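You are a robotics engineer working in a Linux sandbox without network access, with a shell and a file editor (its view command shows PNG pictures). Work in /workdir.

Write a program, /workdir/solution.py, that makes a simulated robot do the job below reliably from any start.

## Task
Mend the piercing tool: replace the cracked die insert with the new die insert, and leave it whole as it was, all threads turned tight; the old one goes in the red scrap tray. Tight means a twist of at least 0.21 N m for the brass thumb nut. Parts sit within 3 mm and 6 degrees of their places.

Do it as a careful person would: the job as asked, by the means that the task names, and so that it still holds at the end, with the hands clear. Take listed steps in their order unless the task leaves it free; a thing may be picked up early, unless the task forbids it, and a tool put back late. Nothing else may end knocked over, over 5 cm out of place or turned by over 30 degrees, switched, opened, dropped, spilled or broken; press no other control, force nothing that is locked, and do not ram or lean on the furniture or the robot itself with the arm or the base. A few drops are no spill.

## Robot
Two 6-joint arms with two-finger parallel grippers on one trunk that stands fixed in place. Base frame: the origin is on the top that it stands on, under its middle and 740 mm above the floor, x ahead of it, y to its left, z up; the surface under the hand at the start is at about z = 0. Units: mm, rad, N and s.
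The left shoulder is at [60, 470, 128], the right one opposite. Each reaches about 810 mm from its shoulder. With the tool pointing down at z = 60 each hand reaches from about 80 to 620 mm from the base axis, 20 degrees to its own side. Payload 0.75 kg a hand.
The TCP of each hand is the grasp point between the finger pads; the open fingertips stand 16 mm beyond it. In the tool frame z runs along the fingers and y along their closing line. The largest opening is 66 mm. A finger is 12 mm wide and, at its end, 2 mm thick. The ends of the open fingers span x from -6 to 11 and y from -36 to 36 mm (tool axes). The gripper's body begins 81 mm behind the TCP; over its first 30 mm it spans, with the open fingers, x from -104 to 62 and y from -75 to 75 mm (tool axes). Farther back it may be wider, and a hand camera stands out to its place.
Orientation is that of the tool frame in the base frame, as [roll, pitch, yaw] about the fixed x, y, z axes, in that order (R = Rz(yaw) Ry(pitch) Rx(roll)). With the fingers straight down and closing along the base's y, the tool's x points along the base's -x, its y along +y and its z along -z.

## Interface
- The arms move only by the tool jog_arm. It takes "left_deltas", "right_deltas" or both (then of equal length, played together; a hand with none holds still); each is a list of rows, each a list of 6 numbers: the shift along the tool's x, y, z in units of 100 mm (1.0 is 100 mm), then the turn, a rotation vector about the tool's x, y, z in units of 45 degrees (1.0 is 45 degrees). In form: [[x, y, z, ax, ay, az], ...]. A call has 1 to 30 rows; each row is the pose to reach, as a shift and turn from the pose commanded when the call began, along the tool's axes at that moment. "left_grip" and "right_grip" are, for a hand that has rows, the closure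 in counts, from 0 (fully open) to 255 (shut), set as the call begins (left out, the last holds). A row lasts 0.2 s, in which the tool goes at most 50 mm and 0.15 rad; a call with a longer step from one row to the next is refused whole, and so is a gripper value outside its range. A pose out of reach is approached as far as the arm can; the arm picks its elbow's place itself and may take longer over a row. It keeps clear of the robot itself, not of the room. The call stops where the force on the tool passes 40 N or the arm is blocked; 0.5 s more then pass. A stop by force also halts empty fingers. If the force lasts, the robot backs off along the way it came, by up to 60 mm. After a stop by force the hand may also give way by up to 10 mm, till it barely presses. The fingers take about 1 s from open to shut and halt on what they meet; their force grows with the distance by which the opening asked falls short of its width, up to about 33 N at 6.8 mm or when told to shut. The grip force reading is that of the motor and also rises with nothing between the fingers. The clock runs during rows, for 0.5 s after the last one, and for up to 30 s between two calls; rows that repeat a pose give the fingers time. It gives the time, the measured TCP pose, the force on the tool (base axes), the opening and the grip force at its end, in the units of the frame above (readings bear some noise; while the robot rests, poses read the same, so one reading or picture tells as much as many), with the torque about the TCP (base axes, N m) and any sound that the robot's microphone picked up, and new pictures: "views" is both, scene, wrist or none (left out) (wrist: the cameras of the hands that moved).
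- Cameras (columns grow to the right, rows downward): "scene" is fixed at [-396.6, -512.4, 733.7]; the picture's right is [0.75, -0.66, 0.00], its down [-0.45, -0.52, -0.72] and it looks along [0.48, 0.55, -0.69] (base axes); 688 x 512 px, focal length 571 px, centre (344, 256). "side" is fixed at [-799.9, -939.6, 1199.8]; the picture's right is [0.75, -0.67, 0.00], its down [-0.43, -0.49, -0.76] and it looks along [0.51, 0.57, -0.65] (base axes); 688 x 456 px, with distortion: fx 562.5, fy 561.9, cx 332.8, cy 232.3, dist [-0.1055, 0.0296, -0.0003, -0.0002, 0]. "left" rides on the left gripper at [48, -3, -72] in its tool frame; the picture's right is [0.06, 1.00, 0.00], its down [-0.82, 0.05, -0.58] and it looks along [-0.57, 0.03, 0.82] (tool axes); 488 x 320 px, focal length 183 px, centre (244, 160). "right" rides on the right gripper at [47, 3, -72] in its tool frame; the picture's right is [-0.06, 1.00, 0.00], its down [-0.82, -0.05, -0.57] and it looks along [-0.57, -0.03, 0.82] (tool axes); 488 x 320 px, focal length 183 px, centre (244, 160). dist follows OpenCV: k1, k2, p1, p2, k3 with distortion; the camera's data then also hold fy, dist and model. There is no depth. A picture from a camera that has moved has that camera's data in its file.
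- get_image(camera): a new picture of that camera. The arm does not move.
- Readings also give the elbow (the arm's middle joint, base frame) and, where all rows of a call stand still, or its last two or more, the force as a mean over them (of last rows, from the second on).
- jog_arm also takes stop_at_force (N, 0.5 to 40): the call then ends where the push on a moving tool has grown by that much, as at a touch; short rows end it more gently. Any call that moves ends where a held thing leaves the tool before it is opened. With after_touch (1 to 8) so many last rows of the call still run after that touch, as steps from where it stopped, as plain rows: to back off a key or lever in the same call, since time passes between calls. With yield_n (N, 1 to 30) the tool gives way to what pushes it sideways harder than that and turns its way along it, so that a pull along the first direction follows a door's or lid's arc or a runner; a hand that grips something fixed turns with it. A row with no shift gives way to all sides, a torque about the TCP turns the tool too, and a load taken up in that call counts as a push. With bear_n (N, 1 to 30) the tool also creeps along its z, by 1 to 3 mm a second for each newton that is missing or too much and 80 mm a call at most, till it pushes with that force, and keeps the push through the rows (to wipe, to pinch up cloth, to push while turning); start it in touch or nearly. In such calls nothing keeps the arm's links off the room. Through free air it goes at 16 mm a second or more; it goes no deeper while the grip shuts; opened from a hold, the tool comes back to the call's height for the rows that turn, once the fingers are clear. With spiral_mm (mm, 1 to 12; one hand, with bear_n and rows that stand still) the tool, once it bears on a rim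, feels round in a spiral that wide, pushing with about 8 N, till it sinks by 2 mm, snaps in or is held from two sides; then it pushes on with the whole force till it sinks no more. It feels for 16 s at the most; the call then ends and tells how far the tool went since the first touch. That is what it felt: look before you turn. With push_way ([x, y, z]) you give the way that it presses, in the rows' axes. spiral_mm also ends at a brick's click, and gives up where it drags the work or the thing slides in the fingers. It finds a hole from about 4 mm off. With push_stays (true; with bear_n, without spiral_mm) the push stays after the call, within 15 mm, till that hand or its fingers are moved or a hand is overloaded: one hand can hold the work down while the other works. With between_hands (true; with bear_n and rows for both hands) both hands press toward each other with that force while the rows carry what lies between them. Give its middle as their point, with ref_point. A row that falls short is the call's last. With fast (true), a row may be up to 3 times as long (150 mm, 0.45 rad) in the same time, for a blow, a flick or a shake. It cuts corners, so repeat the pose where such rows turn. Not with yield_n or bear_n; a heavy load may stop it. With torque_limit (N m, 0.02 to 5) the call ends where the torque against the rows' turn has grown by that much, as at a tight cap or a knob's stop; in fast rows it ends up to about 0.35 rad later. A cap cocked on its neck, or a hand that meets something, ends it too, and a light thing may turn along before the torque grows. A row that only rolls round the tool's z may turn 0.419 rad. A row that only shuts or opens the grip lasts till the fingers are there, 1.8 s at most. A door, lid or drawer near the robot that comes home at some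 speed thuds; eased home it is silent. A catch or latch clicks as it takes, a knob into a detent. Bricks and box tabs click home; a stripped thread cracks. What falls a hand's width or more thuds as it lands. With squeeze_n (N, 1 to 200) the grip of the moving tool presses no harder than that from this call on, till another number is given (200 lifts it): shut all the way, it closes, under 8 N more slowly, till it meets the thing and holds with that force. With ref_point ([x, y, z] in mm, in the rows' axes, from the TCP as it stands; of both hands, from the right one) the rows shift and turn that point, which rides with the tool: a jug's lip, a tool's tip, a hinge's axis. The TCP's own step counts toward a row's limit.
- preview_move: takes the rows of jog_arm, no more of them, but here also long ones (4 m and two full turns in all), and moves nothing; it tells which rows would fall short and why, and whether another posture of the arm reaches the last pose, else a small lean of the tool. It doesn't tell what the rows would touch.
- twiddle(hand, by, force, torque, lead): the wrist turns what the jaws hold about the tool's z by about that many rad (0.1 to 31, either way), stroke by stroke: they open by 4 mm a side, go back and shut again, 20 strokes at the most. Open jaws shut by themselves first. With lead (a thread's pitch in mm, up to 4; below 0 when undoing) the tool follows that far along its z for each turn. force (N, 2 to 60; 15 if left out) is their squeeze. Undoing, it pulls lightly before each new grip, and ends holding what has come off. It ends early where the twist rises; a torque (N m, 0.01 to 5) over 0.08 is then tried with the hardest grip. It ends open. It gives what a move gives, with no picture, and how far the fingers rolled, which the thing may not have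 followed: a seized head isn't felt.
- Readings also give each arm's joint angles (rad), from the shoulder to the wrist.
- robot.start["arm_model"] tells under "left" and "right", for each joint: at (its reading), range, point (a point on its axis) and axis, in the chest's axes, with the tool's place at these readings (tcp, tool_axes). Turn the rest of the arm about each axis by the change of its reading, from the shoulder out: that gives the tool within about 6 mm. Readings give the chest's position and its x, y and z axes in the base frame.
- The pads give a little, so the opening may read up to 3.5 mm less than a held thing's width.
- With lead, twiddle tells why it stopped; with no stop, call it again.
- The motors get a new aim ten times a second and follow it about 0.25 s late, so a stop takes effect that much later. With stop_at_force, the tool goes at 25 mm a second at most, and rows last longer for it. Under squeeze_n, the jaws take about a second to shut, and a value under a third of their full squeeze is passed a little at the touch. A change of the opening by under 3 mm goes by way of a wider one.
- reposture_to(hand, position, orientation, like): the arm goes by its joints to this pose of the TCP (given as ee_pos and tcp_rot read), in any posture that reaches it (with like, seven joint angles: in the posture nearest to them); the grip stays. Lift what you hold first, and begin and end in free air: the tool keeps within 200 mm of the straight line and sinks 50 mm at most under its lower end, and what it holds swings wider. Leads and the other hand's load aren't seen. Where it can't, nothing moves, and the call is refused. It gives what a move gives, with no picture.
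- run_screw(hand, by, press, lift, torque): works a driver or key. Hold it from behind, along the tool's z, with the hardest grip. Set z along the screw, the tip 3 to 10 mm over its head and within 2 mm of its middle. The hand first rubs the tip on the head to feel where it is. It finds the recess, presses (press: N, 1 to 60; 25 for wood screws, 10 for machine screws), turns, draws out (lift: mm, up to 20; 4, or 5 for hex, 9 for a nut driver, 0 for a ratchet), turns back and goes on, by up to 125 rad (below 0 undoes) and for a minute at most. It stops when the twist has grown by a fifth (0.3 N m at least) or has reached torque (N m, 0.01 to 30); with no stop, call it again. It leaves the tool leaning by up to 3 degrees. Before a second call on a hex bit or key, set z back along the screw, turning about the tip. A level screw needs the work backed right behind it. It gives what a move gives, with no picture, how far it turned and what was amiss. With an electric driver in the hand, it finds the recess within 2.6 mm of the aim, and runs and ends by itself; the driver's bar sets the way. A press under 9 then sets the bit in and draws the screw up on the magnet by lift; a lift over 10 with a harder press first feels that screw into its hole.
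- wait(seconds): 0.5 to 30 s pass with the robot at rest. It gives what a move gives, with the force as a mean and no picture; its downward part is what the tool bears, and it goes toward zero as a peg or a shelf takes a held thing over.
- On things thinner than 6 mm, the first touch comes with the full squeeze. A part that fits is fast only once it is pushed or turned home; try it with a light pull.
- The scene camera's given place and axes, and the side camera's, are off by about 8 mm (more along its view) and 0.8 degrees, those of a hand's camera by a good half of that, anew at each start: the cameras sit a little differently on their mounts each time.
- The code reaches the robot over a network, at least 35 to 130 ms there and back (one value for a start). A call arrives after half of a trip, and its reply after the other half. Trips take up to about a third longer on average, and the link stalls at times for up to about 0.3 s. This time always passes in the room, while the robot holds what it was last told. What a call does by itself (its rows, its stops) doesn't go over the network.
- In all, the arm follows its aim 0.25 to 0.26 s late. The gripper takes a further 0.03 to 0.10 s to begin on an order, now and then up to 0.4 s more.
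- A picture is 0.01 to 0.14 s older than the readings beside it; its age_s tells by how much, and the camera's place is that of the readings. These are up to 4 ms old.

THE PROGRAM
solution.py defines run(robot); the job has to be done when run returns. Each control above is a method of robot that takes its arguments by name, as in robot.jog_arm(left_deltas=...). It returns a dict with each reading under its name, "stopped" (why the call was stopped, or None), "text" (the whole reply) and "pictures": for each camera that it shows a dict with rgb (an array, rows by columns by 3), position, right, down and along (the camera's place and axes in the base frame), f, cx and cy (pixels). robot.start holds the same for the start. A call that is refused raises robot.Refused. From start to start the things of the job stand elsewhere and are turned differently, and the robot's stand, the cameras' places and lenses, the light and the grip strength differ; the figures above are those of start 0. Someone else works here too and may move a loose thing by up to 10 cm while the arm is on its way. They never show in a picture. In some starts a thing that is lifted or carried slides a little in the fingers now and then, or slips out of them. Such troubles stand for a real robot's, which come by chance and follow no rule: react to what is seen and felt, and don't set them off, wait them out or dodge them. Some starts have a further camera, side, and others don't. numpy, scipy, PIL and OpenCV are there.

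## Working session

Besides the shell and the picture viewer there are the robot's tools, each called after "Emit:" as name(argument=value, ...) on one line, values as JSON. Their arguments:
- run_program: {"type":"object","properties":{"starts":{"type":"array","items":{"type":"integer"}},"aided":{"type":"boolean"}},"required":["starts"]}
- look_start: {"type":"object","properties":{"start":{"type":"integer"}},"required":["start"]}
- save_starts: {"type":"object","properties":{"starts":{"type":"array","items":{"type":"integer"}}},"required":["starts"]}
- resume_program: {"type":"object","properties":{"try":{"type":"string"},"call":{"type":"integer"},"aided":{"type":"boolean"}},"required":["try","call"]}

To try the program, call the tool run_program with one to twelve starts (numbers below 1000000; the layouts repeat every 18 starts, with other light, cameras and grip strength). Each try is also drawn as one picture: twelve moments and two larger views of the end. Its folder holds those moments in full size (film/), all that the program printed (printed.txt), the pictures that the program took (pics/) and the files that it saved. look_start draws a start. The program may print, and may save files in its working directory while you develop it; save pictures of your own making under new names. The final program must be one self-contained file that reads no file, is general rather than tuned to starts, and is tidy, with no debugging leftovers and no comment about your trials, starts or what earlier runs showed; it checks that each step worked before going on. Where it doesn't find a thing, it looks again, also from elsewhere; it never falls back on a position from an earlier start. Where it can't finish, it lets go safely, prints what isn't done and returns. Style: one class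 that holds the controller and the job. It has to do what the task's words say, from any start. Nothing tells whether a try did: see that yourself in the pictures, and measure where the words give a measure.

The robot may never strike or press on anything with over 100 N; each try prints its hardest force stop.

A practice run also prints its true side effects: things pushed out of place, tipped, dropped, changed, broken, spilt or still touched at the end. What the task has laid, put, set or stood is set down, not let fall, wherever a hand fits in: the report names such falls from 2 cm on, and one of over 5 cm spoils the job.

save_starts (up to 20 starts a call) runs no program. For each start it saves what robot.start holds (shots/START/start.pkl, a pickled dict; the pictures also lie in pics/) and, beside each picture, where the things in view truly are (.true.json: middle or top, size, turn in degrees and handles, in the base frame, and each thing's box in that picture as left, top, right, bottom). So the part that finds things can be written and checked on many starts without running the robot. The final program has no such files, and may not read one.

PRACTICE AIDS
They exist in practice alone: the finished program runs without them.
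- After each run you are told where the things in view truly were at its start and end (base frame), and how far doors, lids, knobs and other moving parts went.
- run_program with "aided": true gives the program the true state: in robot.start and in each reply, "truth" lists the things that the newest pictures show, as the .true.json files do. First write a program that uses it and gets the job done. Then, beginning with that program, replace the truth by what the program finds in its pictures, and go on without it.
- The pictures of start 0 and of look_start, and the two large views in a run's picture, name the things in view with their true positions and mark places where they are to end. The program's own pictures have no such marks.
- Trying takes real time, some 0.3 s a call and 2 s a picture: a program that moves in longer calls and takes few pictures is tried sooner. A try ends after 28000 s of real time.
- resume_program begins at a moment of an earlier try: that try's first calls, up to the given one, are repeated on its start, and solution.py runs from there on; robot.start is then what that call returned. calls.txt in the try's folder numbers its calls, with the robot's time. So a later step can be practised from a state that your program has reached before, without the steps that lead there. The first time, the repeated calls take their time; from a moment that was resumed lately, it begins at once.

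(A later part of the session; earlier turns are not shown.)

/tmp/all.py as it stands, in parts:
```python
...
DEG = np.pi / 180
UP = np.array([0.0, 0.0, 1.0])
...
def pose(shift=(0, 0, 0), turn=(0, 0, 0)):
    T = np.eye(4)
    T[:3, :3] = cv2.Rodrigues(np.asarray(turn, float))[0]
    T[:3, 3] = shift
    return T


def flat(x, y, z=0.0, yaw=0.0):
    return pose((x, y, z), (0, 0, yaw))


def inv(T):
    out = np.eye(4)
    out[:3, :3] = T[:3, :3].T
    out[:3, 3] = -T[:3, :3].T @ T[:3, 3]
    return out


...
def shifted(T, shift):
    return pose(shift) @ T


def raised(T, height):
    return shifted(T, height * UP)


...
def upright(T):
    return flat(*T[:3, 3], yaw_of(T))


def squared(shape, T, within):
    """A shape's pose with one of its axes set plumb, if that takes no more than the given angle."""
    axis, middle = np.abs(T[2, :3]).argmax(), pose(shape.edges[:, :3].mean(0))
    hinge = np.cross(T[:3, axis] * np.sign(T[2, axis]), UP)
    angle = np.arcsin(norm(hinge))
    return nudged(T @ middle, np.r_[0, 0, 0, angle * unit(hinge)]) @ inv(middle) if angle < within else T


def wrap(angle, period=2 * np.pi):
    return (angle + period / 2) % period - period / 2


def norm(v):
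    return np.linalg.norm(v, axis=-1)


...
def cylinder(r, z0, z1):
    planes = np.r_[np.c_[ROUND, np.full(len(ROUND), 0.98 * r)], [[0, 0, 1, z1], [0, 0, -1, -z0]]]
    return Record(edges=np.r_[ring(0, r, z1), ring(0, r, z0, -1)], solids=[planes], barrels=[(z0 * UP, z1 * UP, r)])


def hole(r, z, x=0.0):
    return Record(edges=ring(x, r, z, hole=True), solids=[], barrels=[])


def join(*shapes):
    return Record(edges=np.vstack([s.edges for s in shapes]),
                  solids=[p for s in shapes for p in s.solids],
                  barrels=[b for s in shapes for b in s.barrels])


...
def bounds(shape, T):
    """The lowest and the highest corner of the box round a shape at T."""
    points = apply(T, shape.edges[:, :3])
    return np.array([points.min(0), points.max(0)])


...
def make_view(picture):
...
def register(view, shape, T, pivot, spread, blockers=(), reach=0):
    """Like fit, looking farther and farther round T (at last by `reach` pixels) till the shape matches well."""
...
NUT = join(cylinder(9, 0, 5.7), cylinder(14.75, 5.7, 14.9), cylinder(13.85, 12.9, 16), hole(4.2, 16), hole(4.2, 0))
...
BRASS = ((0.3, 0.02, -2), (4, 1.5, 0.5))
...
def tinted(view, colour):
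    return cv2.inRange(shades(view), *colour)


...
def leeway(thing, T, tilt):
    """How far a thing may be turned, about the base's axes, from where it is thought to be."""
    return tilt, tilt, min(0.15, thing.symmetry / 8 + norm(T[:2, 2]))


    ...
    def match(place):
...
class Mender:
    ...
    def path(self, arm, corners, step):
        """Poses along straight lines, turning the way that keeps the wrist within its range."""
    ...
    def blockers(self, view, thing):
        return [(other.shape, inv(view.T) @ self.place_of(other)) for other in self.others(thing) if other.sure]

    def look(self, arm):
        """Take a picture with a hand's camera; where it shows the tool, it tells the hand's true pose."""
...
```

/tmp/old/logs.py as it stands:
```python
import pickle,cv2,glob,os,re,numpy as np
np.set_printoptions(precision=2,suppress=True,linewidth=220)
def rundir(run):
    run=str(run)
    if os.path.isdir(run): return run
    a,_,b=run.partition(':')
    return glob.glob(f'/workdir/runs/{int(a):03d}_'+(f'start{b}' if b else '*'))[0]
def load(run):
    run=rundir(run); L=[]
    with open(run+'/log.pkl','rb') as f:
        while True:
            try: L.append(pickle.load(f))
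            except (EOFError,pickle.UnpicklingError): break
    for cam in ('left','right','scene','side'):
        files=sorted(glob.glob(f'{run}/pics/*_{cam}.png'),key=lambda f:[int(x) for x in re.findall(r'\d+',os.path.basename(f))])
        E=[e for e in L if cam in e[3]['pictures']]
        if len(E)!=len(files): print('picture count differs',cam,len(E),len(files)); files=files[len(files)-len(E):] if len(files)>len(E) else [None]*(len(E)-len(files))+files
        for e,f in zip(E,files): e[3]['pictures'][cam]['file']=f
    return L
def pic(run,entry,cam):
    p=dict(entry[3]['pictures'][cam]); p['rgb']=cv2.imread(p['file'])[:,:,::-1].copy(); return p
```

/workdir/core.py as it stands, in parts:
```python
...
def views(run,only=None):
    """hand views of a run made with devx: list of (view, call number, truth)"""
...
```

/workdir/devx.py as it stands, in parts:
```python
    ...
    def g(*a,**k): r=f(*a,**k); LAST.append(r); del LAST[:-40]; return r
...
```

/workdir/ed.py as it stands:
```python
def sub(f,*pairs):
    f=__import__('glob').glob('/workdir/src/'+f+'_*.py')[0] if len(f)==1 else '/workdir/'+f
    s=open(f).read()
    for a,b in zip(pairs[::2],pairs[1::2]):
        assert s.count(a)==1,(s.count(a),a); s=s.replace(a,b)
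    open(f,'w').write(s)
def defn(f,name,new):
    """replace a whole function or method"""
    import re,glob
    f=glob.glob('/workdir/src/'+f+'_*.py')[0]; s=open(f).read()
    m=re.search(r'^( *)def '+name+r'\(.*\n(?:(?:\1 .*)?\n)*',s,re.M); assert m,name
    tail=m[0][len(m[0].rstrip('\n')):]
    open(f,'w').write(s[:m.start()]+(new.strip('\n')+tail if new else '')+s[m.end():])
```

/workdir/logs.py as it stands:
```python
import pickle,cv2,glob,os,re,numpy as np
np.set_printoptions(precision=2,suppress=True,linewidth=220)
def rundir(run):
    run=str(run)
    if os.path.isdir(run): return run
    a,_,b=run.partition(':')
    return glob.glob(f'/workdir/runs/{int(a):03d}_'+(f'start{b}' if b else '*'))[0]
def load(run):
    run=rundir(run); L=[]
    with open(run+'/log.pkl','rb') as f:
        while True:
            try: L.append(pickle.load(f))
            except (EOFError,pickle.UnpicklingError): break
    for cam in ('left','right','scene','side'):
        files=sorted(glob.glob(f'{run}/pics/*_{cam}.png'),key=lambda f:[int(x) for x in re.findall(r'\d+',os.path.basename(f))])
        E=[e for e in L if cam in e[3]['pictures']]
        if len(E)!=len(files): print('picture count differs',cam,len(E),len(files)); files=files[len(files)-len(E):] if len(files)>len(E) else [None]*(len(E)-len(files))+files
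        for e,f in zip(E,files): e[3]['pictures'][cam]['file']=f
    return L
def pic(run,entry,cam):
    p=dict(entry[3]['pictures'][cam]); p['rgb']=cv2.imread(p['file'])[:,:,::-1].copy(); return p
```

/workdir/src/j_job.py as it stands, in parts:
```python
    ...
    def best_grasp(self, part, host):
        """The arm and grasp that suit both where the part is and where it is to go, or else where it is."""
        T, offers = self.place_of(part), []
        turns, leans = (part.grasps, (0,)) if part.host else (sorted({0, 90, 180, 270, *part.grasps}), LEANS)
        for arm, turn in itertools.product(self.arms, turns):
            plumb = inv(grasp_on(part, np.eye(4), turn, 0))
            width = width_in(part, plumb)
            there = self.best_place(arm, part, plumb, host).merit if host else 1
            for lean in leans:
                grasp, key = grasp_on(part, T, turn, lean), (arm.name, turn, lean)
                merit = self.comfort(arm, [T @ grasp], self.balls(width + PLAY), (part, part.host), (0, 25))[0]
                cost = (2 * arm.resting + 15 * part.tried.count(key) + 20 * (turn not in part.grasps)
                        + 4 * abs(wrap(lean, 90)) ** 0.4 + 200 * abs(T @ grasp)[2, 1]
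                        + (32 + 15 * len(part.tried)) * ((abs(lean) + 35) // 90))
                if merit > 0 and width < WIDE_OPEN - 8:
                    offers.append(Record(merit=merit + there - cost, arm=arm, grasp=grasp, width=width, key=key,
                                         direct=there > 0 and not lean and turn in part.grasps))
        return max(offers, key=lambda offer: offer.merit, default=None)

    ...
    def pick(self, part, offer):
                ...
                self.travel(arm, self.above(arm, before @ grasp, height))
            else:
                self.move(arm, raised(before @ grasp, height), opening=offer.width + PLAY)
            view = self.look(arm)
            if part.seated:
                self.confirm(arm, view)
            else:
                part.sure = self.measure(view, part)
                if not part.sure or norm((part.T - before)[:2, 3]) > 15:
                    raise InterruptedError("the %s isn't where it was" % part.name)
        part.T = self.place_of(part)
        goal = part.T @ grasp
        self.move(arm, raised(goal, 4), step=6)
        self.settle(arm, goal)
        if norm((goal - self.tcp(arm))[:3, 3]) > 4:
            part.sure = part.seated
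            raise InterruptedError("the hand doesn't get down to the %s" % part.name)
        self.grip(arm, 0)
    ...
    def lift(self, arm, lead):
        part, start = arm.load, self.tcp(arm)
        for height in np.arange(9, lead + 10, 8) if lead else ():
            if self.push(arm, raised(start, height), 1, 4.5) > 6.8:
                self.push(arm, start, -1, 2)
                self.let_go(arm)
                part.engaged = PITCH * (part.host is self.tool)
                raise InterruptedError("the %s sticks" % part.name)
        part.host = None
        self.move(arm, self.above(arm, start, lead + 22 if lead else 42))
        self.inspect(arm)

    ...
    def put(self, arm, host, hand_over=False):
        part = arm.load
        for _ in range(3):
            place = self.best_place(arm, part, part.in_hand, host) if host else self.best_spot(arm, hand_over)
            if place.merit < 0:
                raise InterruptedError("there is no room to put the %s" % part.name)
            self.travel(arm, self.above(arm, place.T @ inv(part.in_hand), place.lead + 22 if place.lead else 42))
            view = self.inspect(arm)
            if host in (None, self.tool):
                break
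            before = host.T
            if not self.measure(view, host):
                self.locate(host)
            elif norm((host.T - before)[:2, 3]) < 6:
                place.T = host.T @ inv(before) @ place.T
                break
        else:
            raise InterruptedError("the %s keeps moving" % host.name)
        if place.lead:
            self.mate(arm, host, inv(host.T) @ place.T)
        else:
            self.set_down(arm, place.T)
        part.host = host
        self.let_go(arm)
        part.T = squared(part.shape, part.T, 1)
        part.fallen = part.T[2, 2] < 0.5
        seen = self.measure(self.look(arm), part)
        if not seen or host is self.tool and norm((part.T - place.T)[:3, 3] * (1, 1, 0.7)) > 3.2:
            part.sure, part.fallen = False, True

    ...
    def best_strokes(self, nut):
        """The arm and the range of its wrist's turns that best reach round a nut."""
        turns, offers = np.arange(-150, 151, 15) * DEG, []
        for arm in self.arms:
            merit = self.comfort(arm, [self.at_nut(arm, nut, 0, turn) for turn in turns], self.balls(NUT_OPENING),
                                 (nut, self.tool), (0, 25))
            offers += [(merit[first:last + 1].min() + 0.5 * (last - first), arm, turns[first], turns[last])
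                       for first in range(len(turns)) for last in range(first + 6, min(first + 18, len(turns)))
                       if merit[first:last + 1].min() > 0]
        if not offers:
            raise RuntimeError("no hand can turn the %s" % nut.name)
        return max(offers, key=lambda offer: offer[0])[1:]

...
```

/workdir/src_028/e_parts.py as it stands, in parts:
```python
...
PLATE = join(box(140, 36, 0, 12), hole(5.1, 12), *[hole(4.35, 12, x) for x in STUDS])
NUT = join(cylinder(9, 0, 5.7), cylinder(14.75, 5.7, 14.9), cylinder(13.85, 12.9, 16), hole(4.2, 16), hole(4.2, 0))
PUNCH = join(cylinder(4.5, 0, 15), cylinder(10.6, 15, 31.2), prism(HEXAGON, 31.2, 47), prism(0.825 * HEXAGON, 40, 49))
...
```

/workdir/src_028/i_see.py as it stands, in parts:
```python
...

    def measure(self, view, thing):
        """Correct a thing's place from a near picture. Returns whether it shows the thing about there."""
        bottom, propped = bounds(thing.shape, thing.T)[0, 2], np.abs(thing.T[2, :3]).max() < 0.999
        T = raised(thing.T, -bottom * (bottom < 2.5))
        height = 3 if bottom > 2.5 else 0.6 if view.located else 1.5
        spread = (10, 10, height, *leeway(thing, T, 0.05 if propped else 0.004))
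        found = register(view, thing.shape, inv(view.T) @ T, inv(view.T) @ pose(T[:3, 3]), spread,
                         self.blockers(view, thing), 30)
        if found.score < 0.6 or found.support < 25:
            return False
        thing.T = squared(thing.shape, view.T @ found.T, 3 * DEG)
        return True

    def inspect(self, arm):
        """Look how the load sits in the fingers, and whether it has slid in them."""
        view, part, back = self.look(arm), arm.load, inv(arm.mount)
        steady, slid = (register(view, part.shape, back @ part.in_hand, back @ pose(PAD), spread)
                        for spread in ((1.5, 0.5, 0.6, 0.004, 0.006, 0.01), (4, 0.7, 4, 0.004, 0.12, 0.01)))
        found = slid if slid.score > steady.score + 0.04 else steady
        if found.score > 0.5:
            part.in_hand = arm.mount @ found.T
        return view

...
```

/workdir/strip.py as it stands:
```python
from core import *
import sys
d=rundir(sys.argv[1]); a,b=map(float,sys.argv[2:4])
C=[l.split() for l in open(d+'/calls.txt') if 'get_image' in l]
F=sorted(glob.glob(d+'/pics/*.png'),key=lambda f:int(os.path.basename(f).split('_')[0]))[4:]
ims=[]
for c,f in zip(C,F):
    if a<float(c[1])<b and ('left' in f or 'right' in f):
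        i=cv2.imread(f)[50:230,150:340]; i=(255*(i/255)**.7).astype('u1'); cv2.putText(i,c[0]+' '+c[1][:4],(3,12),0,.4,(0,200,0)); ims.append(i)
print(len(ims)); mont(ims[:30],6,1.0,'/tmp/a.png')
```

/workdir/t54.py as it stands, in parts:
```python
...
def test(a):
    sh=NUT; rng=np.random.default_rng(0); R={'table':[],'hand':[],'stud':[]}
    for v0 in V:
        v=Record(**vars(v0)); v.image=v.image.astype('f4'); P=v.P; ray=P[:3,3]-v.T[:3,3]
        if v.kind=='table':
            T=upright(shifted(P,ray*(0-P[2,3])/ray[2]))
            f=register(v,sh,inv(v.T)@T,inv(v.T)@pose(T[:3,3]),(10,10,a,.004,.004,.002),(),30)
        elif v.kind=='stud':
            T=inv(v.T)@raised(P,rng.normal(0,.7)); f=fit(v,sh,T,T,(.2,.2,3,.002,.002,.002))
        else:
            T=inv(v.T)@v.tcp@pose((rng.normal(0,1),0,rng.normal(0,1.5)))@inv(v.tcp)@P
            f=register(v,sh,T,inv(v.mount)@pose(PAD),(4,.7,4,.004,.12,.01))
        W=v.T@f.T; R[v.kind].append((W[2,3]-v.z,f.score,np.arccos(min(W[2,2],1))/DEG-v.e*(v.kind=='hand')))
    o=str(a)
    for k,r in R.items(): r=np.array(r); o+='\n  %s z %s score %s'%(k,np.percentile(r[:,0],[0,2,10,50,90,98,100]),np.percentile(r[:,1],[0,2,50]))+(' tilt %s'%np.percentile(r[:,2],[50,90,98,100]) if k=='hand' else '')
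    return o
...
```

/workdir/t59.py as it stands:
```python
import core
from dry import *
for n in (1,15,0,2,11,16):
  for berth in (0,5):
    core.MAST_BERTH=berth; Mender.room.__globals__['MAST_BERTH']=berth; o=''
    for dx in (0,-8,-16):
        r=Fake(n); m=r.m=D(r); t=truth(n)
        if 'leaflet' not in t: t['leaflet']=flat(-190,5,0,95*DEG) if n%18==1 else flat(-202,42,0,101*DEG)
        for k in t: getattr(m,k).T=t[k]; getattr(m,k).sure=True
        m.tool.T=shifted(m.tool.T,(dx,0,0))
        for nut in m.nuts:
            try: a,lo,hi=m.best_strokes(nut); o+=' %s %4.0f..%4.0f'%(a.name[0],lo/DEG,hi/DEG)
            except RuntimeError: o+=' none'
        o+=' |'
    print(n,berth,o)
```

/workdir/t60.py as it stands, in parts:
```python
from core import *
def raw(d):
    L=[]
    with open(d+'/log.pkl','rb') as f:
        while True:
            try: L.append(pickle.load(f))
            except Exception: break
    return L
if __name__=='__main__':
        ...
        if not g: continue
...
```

View /tmp/a.png

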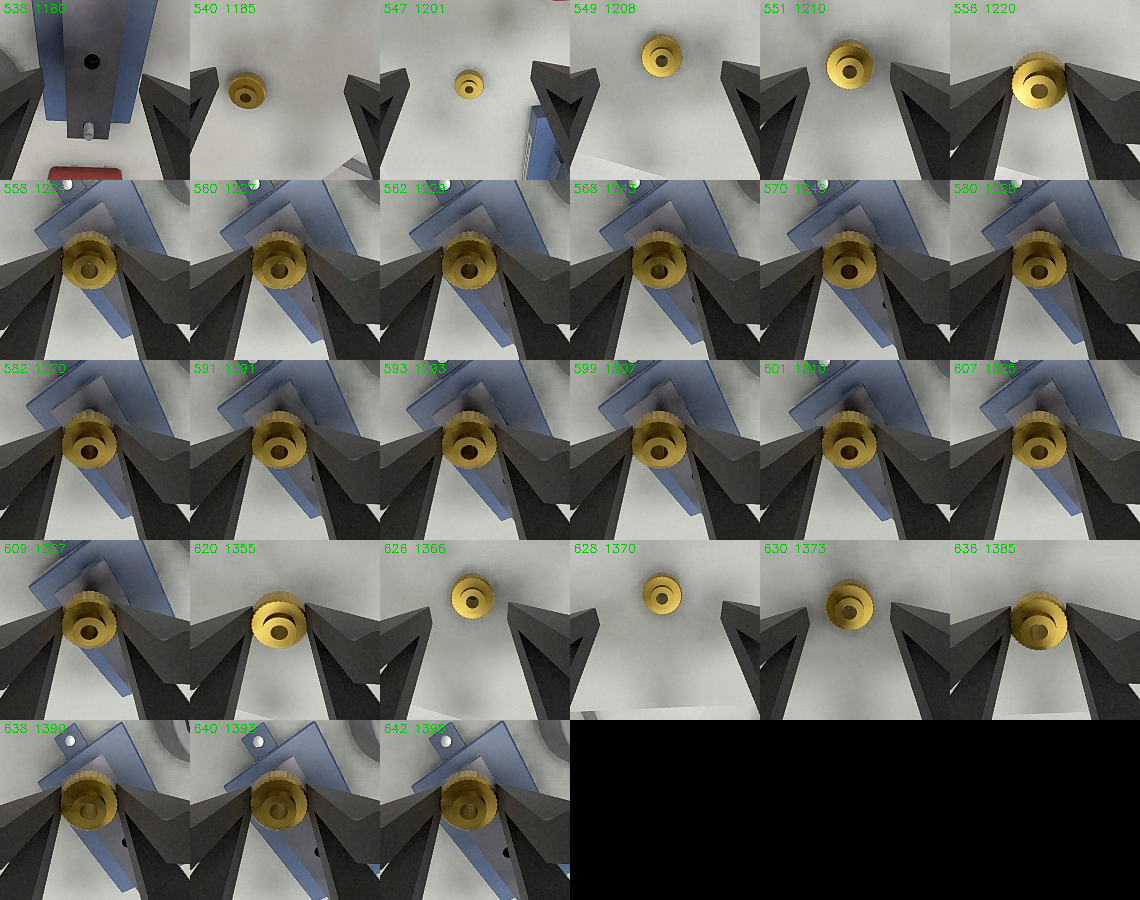

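```bash
cd /workdir; cat mknut.py; cat > t62.py <<'EOF'
from t60 import *
import json
from multiprocessing import Pool
cv2.setNumThreads(1)
FLIP=pose((0,0,16),(0,np.pi,0))
def both(v,T,sp=(10,10,.6,.004,.004,.002)):
    F=[register(v,NUT,inv(v.T)@P,inv(v.T)@pose(P[:3,3]),sp,(),30) for P in (T,T@FLIP)]
    return [F[0].score,F[1].score,F[0].support,F[1].support]
def job(d):
    out=[]; want={}; n=None
    for l in open(d+'/dev.txt'):
        m=re.match(r'\s+(\d+) look',l)
        if m: n=int(m[1])
        m=re.match(r'\s+measure \w+ thumb nut True (\S+) (\d+) \[.*?\] \((\S+) (\S+) (\S+) \| (\S+)\) TRUE \[.*, (\S+)\] yaw \S+ tilt (\d+)',l)
        if m and float(m[7])<9 and m[8] in('0','180'): want[n]=(int(m[8]),flat(float(m[3]),float(m[4])))
    try: V=views(d,list(want))
    except Exception as e: return []
    return [(want[v.n][0],d[5:],v.n,both(v,want[v.n][1],(10,10,.6 if v.located else 1.5,.004,.004,.002))) for v in V]
if __name__=='__main__':
    R=sum(Pool(2).map(job,sorted(glob.glob('runs/02[012569]_*')+glob.glob('runs/03[02]_*'))),[])
    up=[r for r in R if r[0]==0]; a=np.array([r[3] for r in up]); print('upright',len(up),'score diff',np.percentile(a[:,1]-a[:,0],[0,50,90,99,100]),'support ratio',np.percentile(a[:,3]/a[:,2],[0,50,90,99,100]),'flipped score',np.percentile(a[:,1],[0,50,90,99,100]))
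    for r in sorted(up,key=lambda r:r[3][0]-r[3][1])[:6]+sorted(up,key=lambda r:-r[3][3]/r[3][2])[:4]: print(r[:3],np.array(r[3]))
    print('inverted')
    for r in R:
        if r[0]: print(r[:3],np.array(r[3]))
    d='runs/031_start307'
    C=[l.split() for l in open(d+'/calls.txt') if 'get_image' in l]
    F=sorted(glob.glob(d+'/pics/*.png'),key=lambda f:int(os.path.basename(f).split('_')[0]))[4:]
    for c,f in zip(C,F):
        if int(c[0]) in (540,547,549,551,626,628,630):
            p=json.load(open(f[:-3]+'json')); p['rgb']=cv2.imread(f)[:,:,::-1]
            if c[0]=='540': print(p.keys())
            v=make_view(p); b=np.argwhere(tinted(v,BRASS)[60:200,170:320])[:,::-1]+(170,60); ray=v.T[:3,:3]@np.r_[np.median(b,0)-v.centre,v.f]; P=v.T[:3,3]+ray*(8-v.T[2,3])/ray[2]
            T=flat(*P[:2])@FLIP; g=register(v,NUT,inv(v.T)@T,inv(v.T)@T,(10,10,10,.04,.04,.002),(),30); v.T=T@inv(g.T)
            print(c[0],np.array(both(v,T@FLIP)))
EOF
OMP_NUM_THREADS=1 python3 t62.py
```

```text
# collect nut views: on table (measure), in hand (inspect), on stud (gauge)
from core import *
out=[]
for d in sorted(glob.glob('runs/02[569]_*')):
    txt=open(d+'/dev.txt').read(); want={}
    for n,nm,x,y,z,tz in re.findall(r'(\d+) look .*\n +measure (\w+ thumb nut) True .*\((\S+) (\S+) (\S+) \|.*TRUE \[\S+ \S+ (\S+)\] yaw \S+ tilt 0',txt):
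        if float(tz)<10: want[int(n)]=('table',nm,0.0,float(z))
    for n,tz,tilt in re.findall(r'(\d+) look .*\n +held .*TRUE \[\S+ \S+ (\S+)\] yaw \S+ tilt (\d+)',txt): want[int(n)]=('hand',None,float(tz)-8,float(tilt))
    for k,(n,tz) in enumerate(re.findall(r'(\d+) look .*\n +nut .*TRUE \[\S+ \S+ (\S+)\]',txt)):
        if k%5==0: want[int(n)]=('stud',None,float(tz)-8,0)
    for v in views(d,want):
        kind,nm,z,e=want[v.n]
        if kind=='hand':
            nm=v.load
            if 'nut' not in nm or e>10: continue
        if kind=='stud': nm=min(('first thumb nut','second thumb nut'),key=lambda k:norm((v.things[k][0]-v.tcp)[:2,3]))
        out.append(Record(run=d[5:],n=v.n,kind=kind,z=z,e=e,P=v.things[nm][0],T=v.T,tcp=v.tcp,mount=v.mount,located=v.located,tool=v.tool,image=v.image.astype('f2'),masked=v.masked,f=v.f,centre=v.centre,size=v.size))
pickle.dump(out,open('/tmp/nuts.pkl','wb')); print(len(out))
upright 455 score diff [-0.52 -0.34 -0.25 -0.13 -0.01] support ratio [0.42 1.52 1.69 2.02 2.33] flipped score [0.4  0.55 0.59 0.62 0.7 ]
(0, '029_start217', 515) [ 0.53  0.51 28.33 66.06]
(0, '029_start217', 445) [ 0.59  0.56 30.71 71.69]
(0, '021_start63', 169) [ 0.65  0.57 34.04 74.51]
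(0, '022_start57', 338) [ 0.76  0.63 33.52 68.82]
(0, '029_start217', 447) [ 0.6   0.47 33.99 66.48]
(0, '021_start56', 499) [ 0.65  0.52 34.61 68.68]
(0, '029_start217', 445) [ 0.59  0.56 30.71 71.69]
(0, '029_start217', 515) [ 0.53  0.51 28.33 66.06]
(0, '021_start63', 169) [ 0.65  0.57 34.04 74.51]
(0, '022_start58', 463) [ 0.92  0.7  34.89 72.43]
inverted
(180, '021_start47', 194) [  0.69   0.84  37.17 104.48]
(180, '021_start47', 196) [  0.62   0.77  34.75 107.84]
(180, '021_start47', 205) [  0.76   0.81  39.72 104.89]
(180, '021_start47', 207) [  0.61   0.74  38.83 102.71]
(180, '021_start47', 217) [  0.84   0.84  43.86 104.48]
(180, '021_start47', 219) [  0.76   0.78  47.86 112.35]
(180, '021_start47', 237) [ 0.65  0.76 34.63 94.98]
(180, '021_start47', 351) [ 0.87  0.88 34.32 91.64]
(180, '021_start47', 353) [  0.85   0.93  33.86 101.  ]
(180, '021_start47', 360) [  0.8    0.83  42.22 107.38]
(180, '021_start47', 362) [  0.64   0.83  38.61 109.27]
(180, '021_start47', 381) [  0.85   0.8   44.25 102.05]
(180, '021_start55', 362) [  0.82   0.81  42.27 101.38]
(180, '021_start55', 364) [  0.69   0.78  38.58 106.11]
(180, '021_start55', 373) [  0.7    0.84  37.49 110.21]
(180, '021_start55', 375) [  0.68   0.74  40.84 103.92]
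(180, '021_start55', 384) [  0.69   0.85  36.89 110.37]
(180, '021_start55', 386) [  0.66   0.76  38.4  103.83]
(180, '021_start55', 393) [  0.8    0.87  42.52 108.53]
(180, '021_start55', 395) [  0.72   0.81  41.48 109.87]
(180, '021_start55', 403) [  0.7    0.84  36.34 101.97]
(180, '021_start55', 405) [  0.55   0.77  32.15 103.64]
(180, '021_start55', 415) [  0.81   0.84  43.47 104.67]
(180, '021_start55', 417) [  0.7    0.8   38.21 112.26]
(180, '021_start55', 426) [  0.69   0.84  36.81 102.93]
(180, '021_start55', 428) [  0.62   0.79  34.93 105.29]
(180, '021_start63', 328) [ 0.62  0.77 47.56 96.11]
(180, '021_start63', 334) [ 0.69  0.76 61.27 95.94]
(180, '021_start63', 336) [ 0.77  0.69 88.   98.53]
(180, '021_start63', 344) [ 0.73  0.75 62.33 95.21]
(180, '021_start63', 346) [ 0.74  0.71 85.13 96.62]
(180, '021_start63', 353) [ 0.74  0.77 67.59 98.21]
(180, '021_start63', 355) [ 0.77  0.74 77.07 99.81]
(180, '021_start63', 365) [  0.7    0.81  48.99 103.88]
(180, '021_start63', 367) [  0.83   0.74  91.35 101.84]
(180, '022_start53', 396) [ 0.9   0.68 33.55 67.44]
(180, '022_start53', 398) [ 0.89  0.83 33.25 86.58]
(180, '022_start53', 412) [ 0.85  0.79 35.91 81.69]
(180, '022_start53', 414) [  0.92   0.93  38.88 100.35]
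(180, '022_start53', 435) [ 0.96  0.87 40.71 92.21]
(180, '022_start53', 437) [ 0.93  0.89 37.74 97.28]
(180, '022_start53', 451) [  0.77   0.81  94.54 116.56]
(180, '022_start53', 453) [  0.79   0.87 108.24 120.46]
(180, '022_start57', 417) [ 0.83  0.79 36.75 84.73]
(180, '022_start57', 419) [ 0.89  0.87 37.49 96.4 ]
(180, '022_start57', 435) [  0.56   0.83  60.53 117.56]
(180, '022_start57', 437) [  0.65   0.75  96.96 107.45]
(180, '022_start57', 452) [  0.7    0.76  82.01 105.11]
(180, '022_start57', 454) [ 0.57  0.71 73.61 92.39]
(180, '022_start60', 295) [  0.72   0.77  88.08 108.18]
(180, '022_start60', 297) [  0.58   0.85  83.78 118.46]
dict_keys(['position', 'right', 'down', 'along', 'f', 'cx', 'cy', 'age_s', 'rgb'])
540 [ 0.82  0.78 38.95 78.64]
547 [ 0.77  0.93 30.51 70.23]
549 [  0.75   0.94  39.09 113.04]
551 [  0.84   0.93  45.88 125.4 ]
626 [  0.8    0.9   42.46 118.52]
628 [  0.84   0.95  43.69 115.44]
630 [  0.74   0.92  40.41 125.6 ]
```

```bash
cd /workdir && cat > t63.py <<'EOF'
from core import *
from multiprocessing import Pool
cv2.setNumThreads(1)
V=[v for v in pickle.load(open('/tmp/nuts.pkl','rb')) if v.kind=='table']
OLD=join(cylinder(9, 0, 5.7), cylinder(14.6, 5.7, 15.1), hole(4.2, 16), hole(4.2, 0))
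MID=join(cylinder(9, 0, 5.7), cylinder(14.4, 5.7, 15.3), hole(4.2, 16), hole(4.2, 0))
def test(a):
    sh=eval(a[0]); R=[]
    for v0 in V:
        v=Record(**vars(v0)); v.image=v.image.astype('f4'); P=v.P; ray=P[:3,3]-v.T[:3,3]
        T=upright(shifted(P,ray*(0-P[2,3])/ray[2]))
        f,g=[register(v,s,inv(v.T)@T,inv(v.T)@pose(T[:3,3]),(10,10,z,.004,.004,.002),(),30) for s,z in((sh,a[1]),(NUT,.1))]
        W=v.T@f.T; R.append((W[2,3]-v.z,f.score,f.support,norm((W-v.T@g.T)[:2,3])))
    r=np.array(R); return '%s z %s score %s sup %s xy %s'%(a,np.percentile(r[:,0],[0,2,10,50,90,100]),np.percentile(r[:,1],[0,2,50]),np.percentile(r[:,2],[0,2,50]),np.percentile(r[:,3],[50,98,100]))
if __name__=='__main__':
    print(np.mean([v.located for v in V]))
    for o in Pool(2).imap(test,[('OLD',1.5),('OLD',.6),('OLD',.3),('OLD',.15),('MID',.3),('NUT',.6)]): print(o,flush=True)
EOF
OMP_NUM_THREADS=1 python3 t63.py; sed -i 's/^FLIP=/NUT=join(cylinder(9, 0, 5.7), cylinder(14.6, 5.7, 15.1), hole(4.2, 16), hole(4.2, 0))\nFLIP=/; s/,\.6 if v.located else 1.5,/,.3,/; s/        if r\[0\]: print(r\[:3\],np.array(r\[3\]))/        pass\n    print(np.percentile([r[3] for r in R if r[0]],[0,5,20,50],axis=0))/' t62.py; OMP_NUM_THREADS=1 python3 t62.py
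```

```text
0.7874396135265701
('OLD', 1.5) z [-5.5  -3.73 -2.26 -0.45  0.8   2.33] score [0.74 0.81 0.92] sup [51.83 72.26 83.62] xy [0.27 1.73 2.56]
('OLD', 0.6) z [-2.14 -1.35 -0.87 -0.23  0.51  1.6 ] score [0.74 0.82 0.92] sup [51.41 70.69 83.57] xy [0.17 0.53 3.75]
('OLD', 0.3) z [-0.64 -0.4  -0.31 -0.09  0.23  0.63] score [0.75 0.79 0.91] sup [51.55 68.98 83.76] xy [0.18 0.43 4.16]
('OLD', 0.15) z [-0.17 -0.12 -0.09 -0.03  0.07  0.23] score [0.75 0.77 0.91] sup [50.83 69.14 83.25] xy [0.2  0.43 4.23]
('MID', 0.3) z [-0.48 -0.36 -0.17  0.12  0.42  0.91] score [0.75 0.82 0.92] sup [52.04 70.53 82.56] xy [0.32 0.56 3.99]
('NUT', 0.6) z [-0.98 -0.68 -0.49 -0.19  0.16  0.98] score [0.54 0.72 0.88] sup [27.88 36.83 47.45] xy [0.08 0.3  0.4 ]
upright 455 score diff [-0.62 -0.44 -0.32 -0.22 -0.16] support ratio [0.52 0.75 0.9  1.08 1.15] flipped score [0.35 0.48 0.55 0.61 0.71]
(0, '032_start321', 397) [ 0.77  0.6  68.   77.49]
(0, '032_start321', 807) [ 0.75  0.56 65.78 73.09]
(0, '020_start46', 522) [ 0.72  0.51 65.91 63.73]
(0, '026_start105', 270) [ 0.82  0.62 66.17 72.23]
(0, '022_start58', 463) [ 0.91  0.71 63.8  73.25]
(0, '020_start70', 346) [ 0.78  0.56 67.92 75.58]
(0, '022_start58', 463) [ 0.91  0.71 63.8  73.25]
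(0, '032_start321', 397) [ 0.77  0.6  68.   77.49]
(0, '020_start70', 346) [ 0.78  0.56 67.92 75.58]
(0, '032_start321', 807) [ 0.75  0.56 65.78 73.09]
inverted
[[  0.38   0.66  34.83  65.22]
 [  0.41   0.73  40.1   83.5 ]
 [  0.46   0.76  45.13  96.01]
 [  0.54   0.79  51.31 104.13]]
dict_keys(['position', 'right', 'down', 'along', 'f', 'cx', 'cy', 'age_s', 'rgb'])
540 [ 0.79  0.92 69.09 96.37]
547 [ 0.83  0.93 55.61 69.09]
549 [  0.82   0.93  73.32 113.02]
551 [  0.76   0.94  68.72 127.89]
626 [  0.8    0.91  73.24 119.87]
628 [  0.84   0.95  74.18 114.6 ]
630 [  0.7    0.9   67.6  125.08]
```

```bash
cd /workdir && for n in 25 26 29 30 32; do echo "run $n: $(python3 rep.py $n 2>&1 | grep -o ' \(fir\|sec\)[0-9]' | sort | uniq -c | tr '\n' ' ')"; python3 rep.py $n 2>&1 | grep -o '\(fir\|sec\)@[^|]*' | tr '\n' ' '; echo; done; sed -i 's/sh=NUT;/sh=eval(a);/; s/(10,10,a,/(10,10,.3,/' t54.py; OMP_NUM_THREADS=1 python3 t54.py "['NUT','model(0,15.1)','model(0,15.3,5.7,14.4)']"
```

```text
run 25:      12  fir1      11  sec1 
fir@144 0.84 [-0.4  0.5  7.2]  fir@146 0.78 [-0.8  1.  -2.1]  fir@134 0.92 [-1.1  2.4  0.2] fir@369 0.91 [-1.8 -0.8 -0.2] sec@487 0.99 [-2.7 -0.  -0.1] sec@497 0.97 [-2.2  0.1 -0.1] fir@138 0.88 [-1.3  2.6  0.2]  sec@587 0.92 [ 1.5 -3.4 -0.3] 
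run 26:       9  fir1       2  fir2       9  sec1       2  sec2 
fir@393 0.99 [-1.8  0.1 -0.1] sec@261 0.77 [-0.6  2.3  4.9]  sec@263 0.94 [-0.4  2.1 -9.8]  sec@545 0.80 [ 0.9 -0.2 -0.2] sec@277 0.87 [-1.   2.2  0.3]  fir@401 1.00 [-1.9 -0.4 -0.1]  fir@148 0.92 [-0.8  1.8  0.1] sec@513 0.92 [ 2.1 -6.   6.2] fir@384 0.94 [ 1.4 -2.3 -0.4] fir@158 0.95 [-1.1  1.7  0.1]  fir@149 0.87 [-1.4  2.8  0.2] sec@548 0.90 [-1.7  0.1 -0. ] fir@146 0.79 [-0.8  1.8  8.8]  fir@148 0.75 [ 0.2 -1.4 -3. ]  fir@379 0.76 [ 1.9 -3.3 -0.4] 
run 29:      10  fir1       1  fir2       1  fir5      10  sec1       1  sec2 
fir@143 0.93 [-0.8  1.7 -0. ] sec@264 0.84 [-1.   1.7  0.3] fir@142 0.98 [-3.4  0.7 -0. ]  fir@415 0.94 [-3.  -0.3 -0.2]  sec@594 0.95 [-2.5 -1.1 -0.3] sec@278 0.99 [-0.9  2.1  0.1]  fir@145 0.97 [-0.9  2.3  0.7] fir@154 0.86 [-2.5  0.8 -0.3]  sec@536 0.94 [ 1.7 -3.1 -0.3] sec@272 0.95 [-0.8  1.9  0.2] 
run 30:       4  fir1       4  sec1 
sec@285 0.99 [-2.2  0.3  0.7]  sec@554 0.98 [-2.9 -0.1 -0. ] 
run 32:      12  fir1      11  sec1       1  sec2 
sec@758 0.98 [-2.8 -0.5  0.1] fir@405 0.98 [ 0.7 -0.2  5.1] fir@395 0.92 [-1.9 -0.2  0.1] sec@550 0.96 [-2.3 -0.2 -0. ] 
NUT
  table z [-0.35 -0.23 -0.15 -0.06  0.05  0.1   0.33] score [0.53 0.7  0.88]
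  hand z [-9.39 -1.28 -0.59  0.2   0.86  1.19  1.72] score [0.44 0.74 0.95] tilt [ 0.45  1.6   2.72 17.75]
  stud z [-0.94 -0.65 -0.34  0.29  0.79  1.25  1.91] score [0.13 0.78 0.95]
model(0,15.1)
  table z [-0.64 -0.4  -0.31 -0.09  0.23  0.44  0.63] score [0.75 0.79 0.91]
  hand z [-8.85 -1.23 -0.48  0.51  1.66  2.47  3.45] score [0.71 0.77 0.95] tilt [ 0.53  6.32  8.26 21.28]
  stud z [-0.65 -0.51 -0.24  0.3   0.77  1.02  1.57] score [0.15 0.84 0.96]
model(0,15.3,5.7,14.4)
  table z [-0.48 -0.36 -0.17  0.12  0.42  0.55  0.91] score [0.75 0.82 0.92]
  hand z [-9.41 -0.6   0.12  1.13  2.26  3.17  4.34] score [0.59 0.77 0.96] tilt [ 0.87  6.48  7.8  18.49]
  stud z [-1.41 -0.26  0.04  0.59  1.18  1.42  1.81] score [0.16 0.84 0.96]
```

```bash
cd /workdir && cat > e2.py <<'EOF'
from ed import *
sub('e','NUT = join(cylinder(9, 0, 5.7), cylinder(14.75, 5.7, 14.9), cylinder(13.85, 12.9, 16), hole(4.2, 16), hole(4.2, 0))',
'''NUT_CORE = join(cylinder(9, 0, 5.7), hole(4.2, 16), hole(4.2, 0))
NUT = join(NUT_CORE, cylinder(14.6, 5.7, 15.1))
CHAMFERED_NUT = join(NUT_CORE, cylinder(14.75, 5.7, 14.9), cylinder(13.85, 12.9, 16))''')
defn('i','measure','''
    def measure(self, view, thing):
        """Correct a thing's place from a near picture, a loose nut's way up too. Returns whether it is about there."""
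        bottom, propped = bounds(thing.shape, thing.T)[0, 2], np.abs(thing.T[2, :3]).max() < 0.999
        guesses = [raised(thing.T, -bottom * (bottom < 2.5))]
        if thing.shape is NUT and not thing.host:
            guesses.append(guesses[0] @ pose(thing.height * UP, (0, np.pi, 0)))
        height = 3 if bottom > 2.5 else 0.5 if thing.shape is NUT else 1.5
        spread = (10, 10, height, *leeway(thing, thing.T, 0.05 if propped else 0.004))
        fits = [register(view, thing.shape, inv(view.T) @ T, inv(view.T) @ pose(T[:3, 3]), spread,
                         self.blockers(view, thing), 30) for T in guesses]
        found = fits[-1] if fits[-1].score > max(fits[0].score + 0.05, 0.72) else fits[0]
        if found.score < 0.6 or found.support < 25:
            return False
        thing.T = squared(thing.shape, view.T @ found.T, 3 * DEG)
        return True
''')
sub('i','''        steady, slid = (register(view, part.shape, back''','''        shape = CHAMFERED_NUT if part.shape is NUT else part.shape
        steady, slid = (register(view, shape, back''')
sub('j','''                if not part.sure or norm((part.T - before)[:2, 3]) > 15:
''','''                if not part.sure or norm((part.T - before)[:2, 3]) > 15 or part.T[:3, 2] @ before[:3, 2] < 0:
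''','''        part.fallen = part.T[2, 2] < 0.5
        seen = self.measure(self.look(arm), part)
''','''        seen = self.measure(self.look(arm), part)
        part.fallen = part.T[2, 2] < 0.5
''','''        part.host = None
        if part.T[2, 2] > 0.99:
''','''        part.host, part.fallen = None, part.fallen or part.T[2, 2] < 0.5
        if part is self.plate and part.T[:3, 0] @ part.last[:3, 0] < 0:
            # Its ends look alike; it is likelier to have turned the lesser way.
            part.T = part.T @ flat(0, 0, 0, np.pi)
        if part.T[2, 2] > 0.99:
''')
EOF
python3 e2.py; grep -n "PICK stripper\|recognise\|LOCATE stripper\|measure stripper\|slipped" runs/032_start320/dev.txt | cut -c1-190
```

```text
320:269 PICK stripper plate ('left', 0, 0) cpu 72
350:       measure stripper plate True 0.98 223 [ 0.4 -0.5  0.9 -0.1 -0.1 -0. ] (270.6 149.5 0.9 | -179.8) TRUE [272.0, 148.0, 6.0] yaw 0.0 tilt 0
422:340 PICK stripper plate ('left', 0, 0) cpu 77
429:       measure stripper plate True 0.98 224 [ 0.2 -0.1  1.  -0.1 -0.1  0. ] (270.8 149.5 1.0 | -179.7) TRUE [272.0, 148.0, 6.0] yaw 0.0 tilt 0
432:       measure stripper plate True 0.99 231 [-0.2  0.2  1.  -0.  -0.1  0. ] (270.5 149.7 1.0 | -179.7) TRUE [272.0, 148.0, 6.0] yaw 0.0 tilt 0
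441:!! 351 travel InterruptedError('the stripper plate slipped out of the fingers')
445:353 LOCATE stripper plate cpu 77
460:       recognise stripper plate True [246.2 128.3   9.2] yaw 179 tilt 0 TRUE [245.0, 125.0, 6.0] yaw -1.0 tilt 0
461:359 PICK stripper plate ('left', 0, 15) cpu 124
466:       measure stripper plate True 0.94 253 [-1.1 -2.  -2.3 -0.   0.   0. ] (245.0 126.3 0.9 | 179.1) TRUE [245.0, 125.0, 6.0] yaw -1.0 tilt 0
469:       measure stripper plate True 0.97 272 [-0.  -0.   0.4 -0.1 -0.   0.1] (245.0 126.3 0.4 | 179.2) TRUE [245.0, 125.0, 6.0] yaw -1.0 tilt 0
487:       measure stripper plate True 0.95 255 [ 0.5 -1.   0.7 -0.1 -0.1 -0.1] (270.7 -25.4 0.7 | -90.0) TRUE [270.0, -26.0, 6.0] yaw 90.0 tilt 0
488:377 PICK stripper plate ('right', 180, 0) cpu 126
495:       measure stripper plate True 0.88 189 [-0.3 -0.3  0.2 -0.  -0.   0.1] (270.4 -25.7 0.2 | -89.9) TRUE [270.0, -26.0, 6.0] yaw 90.0 tilt 0
498:       measure stripper plate True 0.95 209 [ 0.1 -0.   0.3 -0.   0.   0. ] (270.5 -25.7 0.3 | -89.8) TRUE [270.0, -26.0, 6.0] yaw 90.0 tilt 0
502:!! 386 pick InterruptedError('the stripper plate slipped out of the fingers')
506:388 LOCATE stripper plate cpu 127
523:       recognise stripper plate True [264.4 -26.6   5.4] yaw 89 tilt 0 TRUE [263.0, -27.0, 6.0] yaw 89.0 tilt 0
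524:396 PICK stripper plate ('left', 0, -15) cpu 187
529:       measure stripper plate True 0.89 175 [-0.4 -0.3  0.1  0.1 -0.  -0.1] (264.0 -26.9 0.1 | 89.3) TRUE [263.0, -27.0, 6.0] yaw 89.0 tilt 0
532:       measure stripper plate True 0.94 198 [ 0.   0.2  0.1  0.2  0.  -0. ] (264.0 -26.8 0.1 | 89.3) TRUE [263.0, -27.0, 6.0] yaw 89.0 tilt 0
551:       measure stripper plate True 0.92 178 [ 0.3 -0.5  0.2  0.2 -0.  -0.2] (271.6 -25.9 0.2 | 90.3) TRUE [271.0, -26.0, 6.0] yaw 90.0 tilt 0
552:414 PICK stripper plate ('right', 180, -15) cpu 190
559:       measure stripper plate True 0.99 179 [-0.   0.7 -0.2 -0.2 -0.   0.2] (271.6 -25.2 -0.2 | 90.5) TRUE [271.0, -26.0, 6.0] yaw 90.0 tilt 0
562:       measure stripper plate True 0.98 183 [ 0.1 -0.1  0.1 -0.2 -0.1  0.1] (271.7 -25.2 0.1 | 90.6) TRUE [271.0, -26.0, 6.0] yaw 90.0 tilt 0
581:       measure stripper plate True 0.99 180 [ 0.6  0.   0.1 -0.2 -0.  -0.2] (271.5 -23.3 0.1 | 90.1) TRUE [271.0, -24.0, 6.0] yaw 90.0 tilt 0
582:433 PICK stripper plate ('right', 180, 0) cpu 192
587:       measure stripper plate True 0.95 207 [ 0.2 -0.3  0.  -0.1 -0.  -0.1] (271.6 -23.6 0.0 | 90.0) TRUE [271.0, -24.0, 6.0] yaw 90.0 tilt 0
590:       measure stripper plate True 0.95 204 [-0.   0.   0.1 -0.1 -0.  -0. ] (271.6 -23.6 0.1 | 89.9) TRUE [271.0, -24.0, 6.0] yaw 90.0 tilt 0
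621:       measure stripper plate True 1.00 184 [ 0.6  0.2  0.1 -0.1 -0.   0.1] (180.9 0.9 47.0 | 90.3) TRUE [181.0, 0.0, 53.0] yaw 90.0 tilt 0
```

```bash
cd /workdir && python3 - <<'EOF'
from ed import *
sub('j','''                        + 4 * abs(wrap(lean, 90)) ** 0.4 + 200 * abs(T @ grasp)[2, 1]
''','''                        + 4 * abs(wrap(lean, 90)) ** 0.4 + 8 * bool(lean and part.tried) + 200 * abs(T @ grasp)[2, 1]
''','.min() + 0.5 * (last - first), arm','.min() + last - first, arm')
EOF
python3 t59.py | awk '$2==5'; cat drop.py; python3 strip.py 31:310 1200 1960
```

```text
1 5  r -150.. 105 l -135.. 120 | l   30.. 120 l -135.. 120 | r -135..  75 l -135.. 120 |
15 5  r -150.. 105 l -135.. 120 | l   30.. 120 l -135.. 120 | r -135..  75 l -135.. 120 |
0 5  l -135.. 120 r -135.. 120 | l -135.. 120 r -135.. 120 | l -135.. 120 r -150.. 105 |
2 5  l -135.. 120 r -135.. 120 | l -135.. 120 r -135.. 120 | l -135.. 120 r -135.. 120 |
11 5  l -135.. 120 r -135.. 120 | l -135.. 120 r -135.. 120 | l -135.. 120 r -135.. 120 |
16 5  r -135.. 120 l -135.. 120 | r -135.. 120 l -135.. 120 | r -135.. 120 l -135.. 120 |
class Y(X):
    drop=False
    def travel(s,arm,goal):
        if not (s.drop and arm.load): return super().travel(arm,goal)
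        s.drop=False; a=s.tcp(arm); u=s.rng.choice([0,s.rng.uniform(0,.5),s.rng.uniform(.3,1),s.rng.uniform(.5,1)]); lean=s.rng.choice([0,0,-.5,-.7]) if u>.3 else 0
        T=shifted(a,u*(goal-a)[:3,3]*(1,1,0)); T[2,3]=max(a[2,3],goal[2,3],112)+12*(lean!=0); T2=T@pose(turn=(0,lean,0))
        if s.comfort(arm,[T2],s.present_balls(arm))[0]>132: T=T2
        elif s.comfort(arm,[T],s.present_balls(arm))[0]<125: T=goal
        super().travel(arm,T); say('!! DROP',arm.load.name,'%.2f %.1f'%(u,lean),P4(s.loc(T)))
        s.grip(arm,66); s.grip(arm,0); s.grip(arm,0)
    def work(s):
        s.rng=np.random.default_rng(int(abs(s.robot.start['left_ee_pos'][0]*1000+s.robot.start['right_ee_pos'][1]*10)))
        S=list(s.steps())
        for step in [S[i] for i in (0,1,-2,1,2,2,2,3,4,4,5,6)]:
            s.drop=len(step)>2
            if s.drop and hasattr(step[2],'lost'): continue
            try: s.persist(*step[1:]); say('!! OK',step[0],s.true(step[2]) if len(step)>2 else '')
            except Exception as e:
                say('!! FAIL',step[0],repr(e),_tb.format_exc() if not isinstance(e,RuntimeError) else '')
                if len(step)<3 or step[2] is s.plate or step[2] is s.old or any(a.load for a in s.arms): return
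                step[2].T=flat(900,900); step[2].lost=1
def run(robot):
    Y(Rec(robot)).work()
48
```

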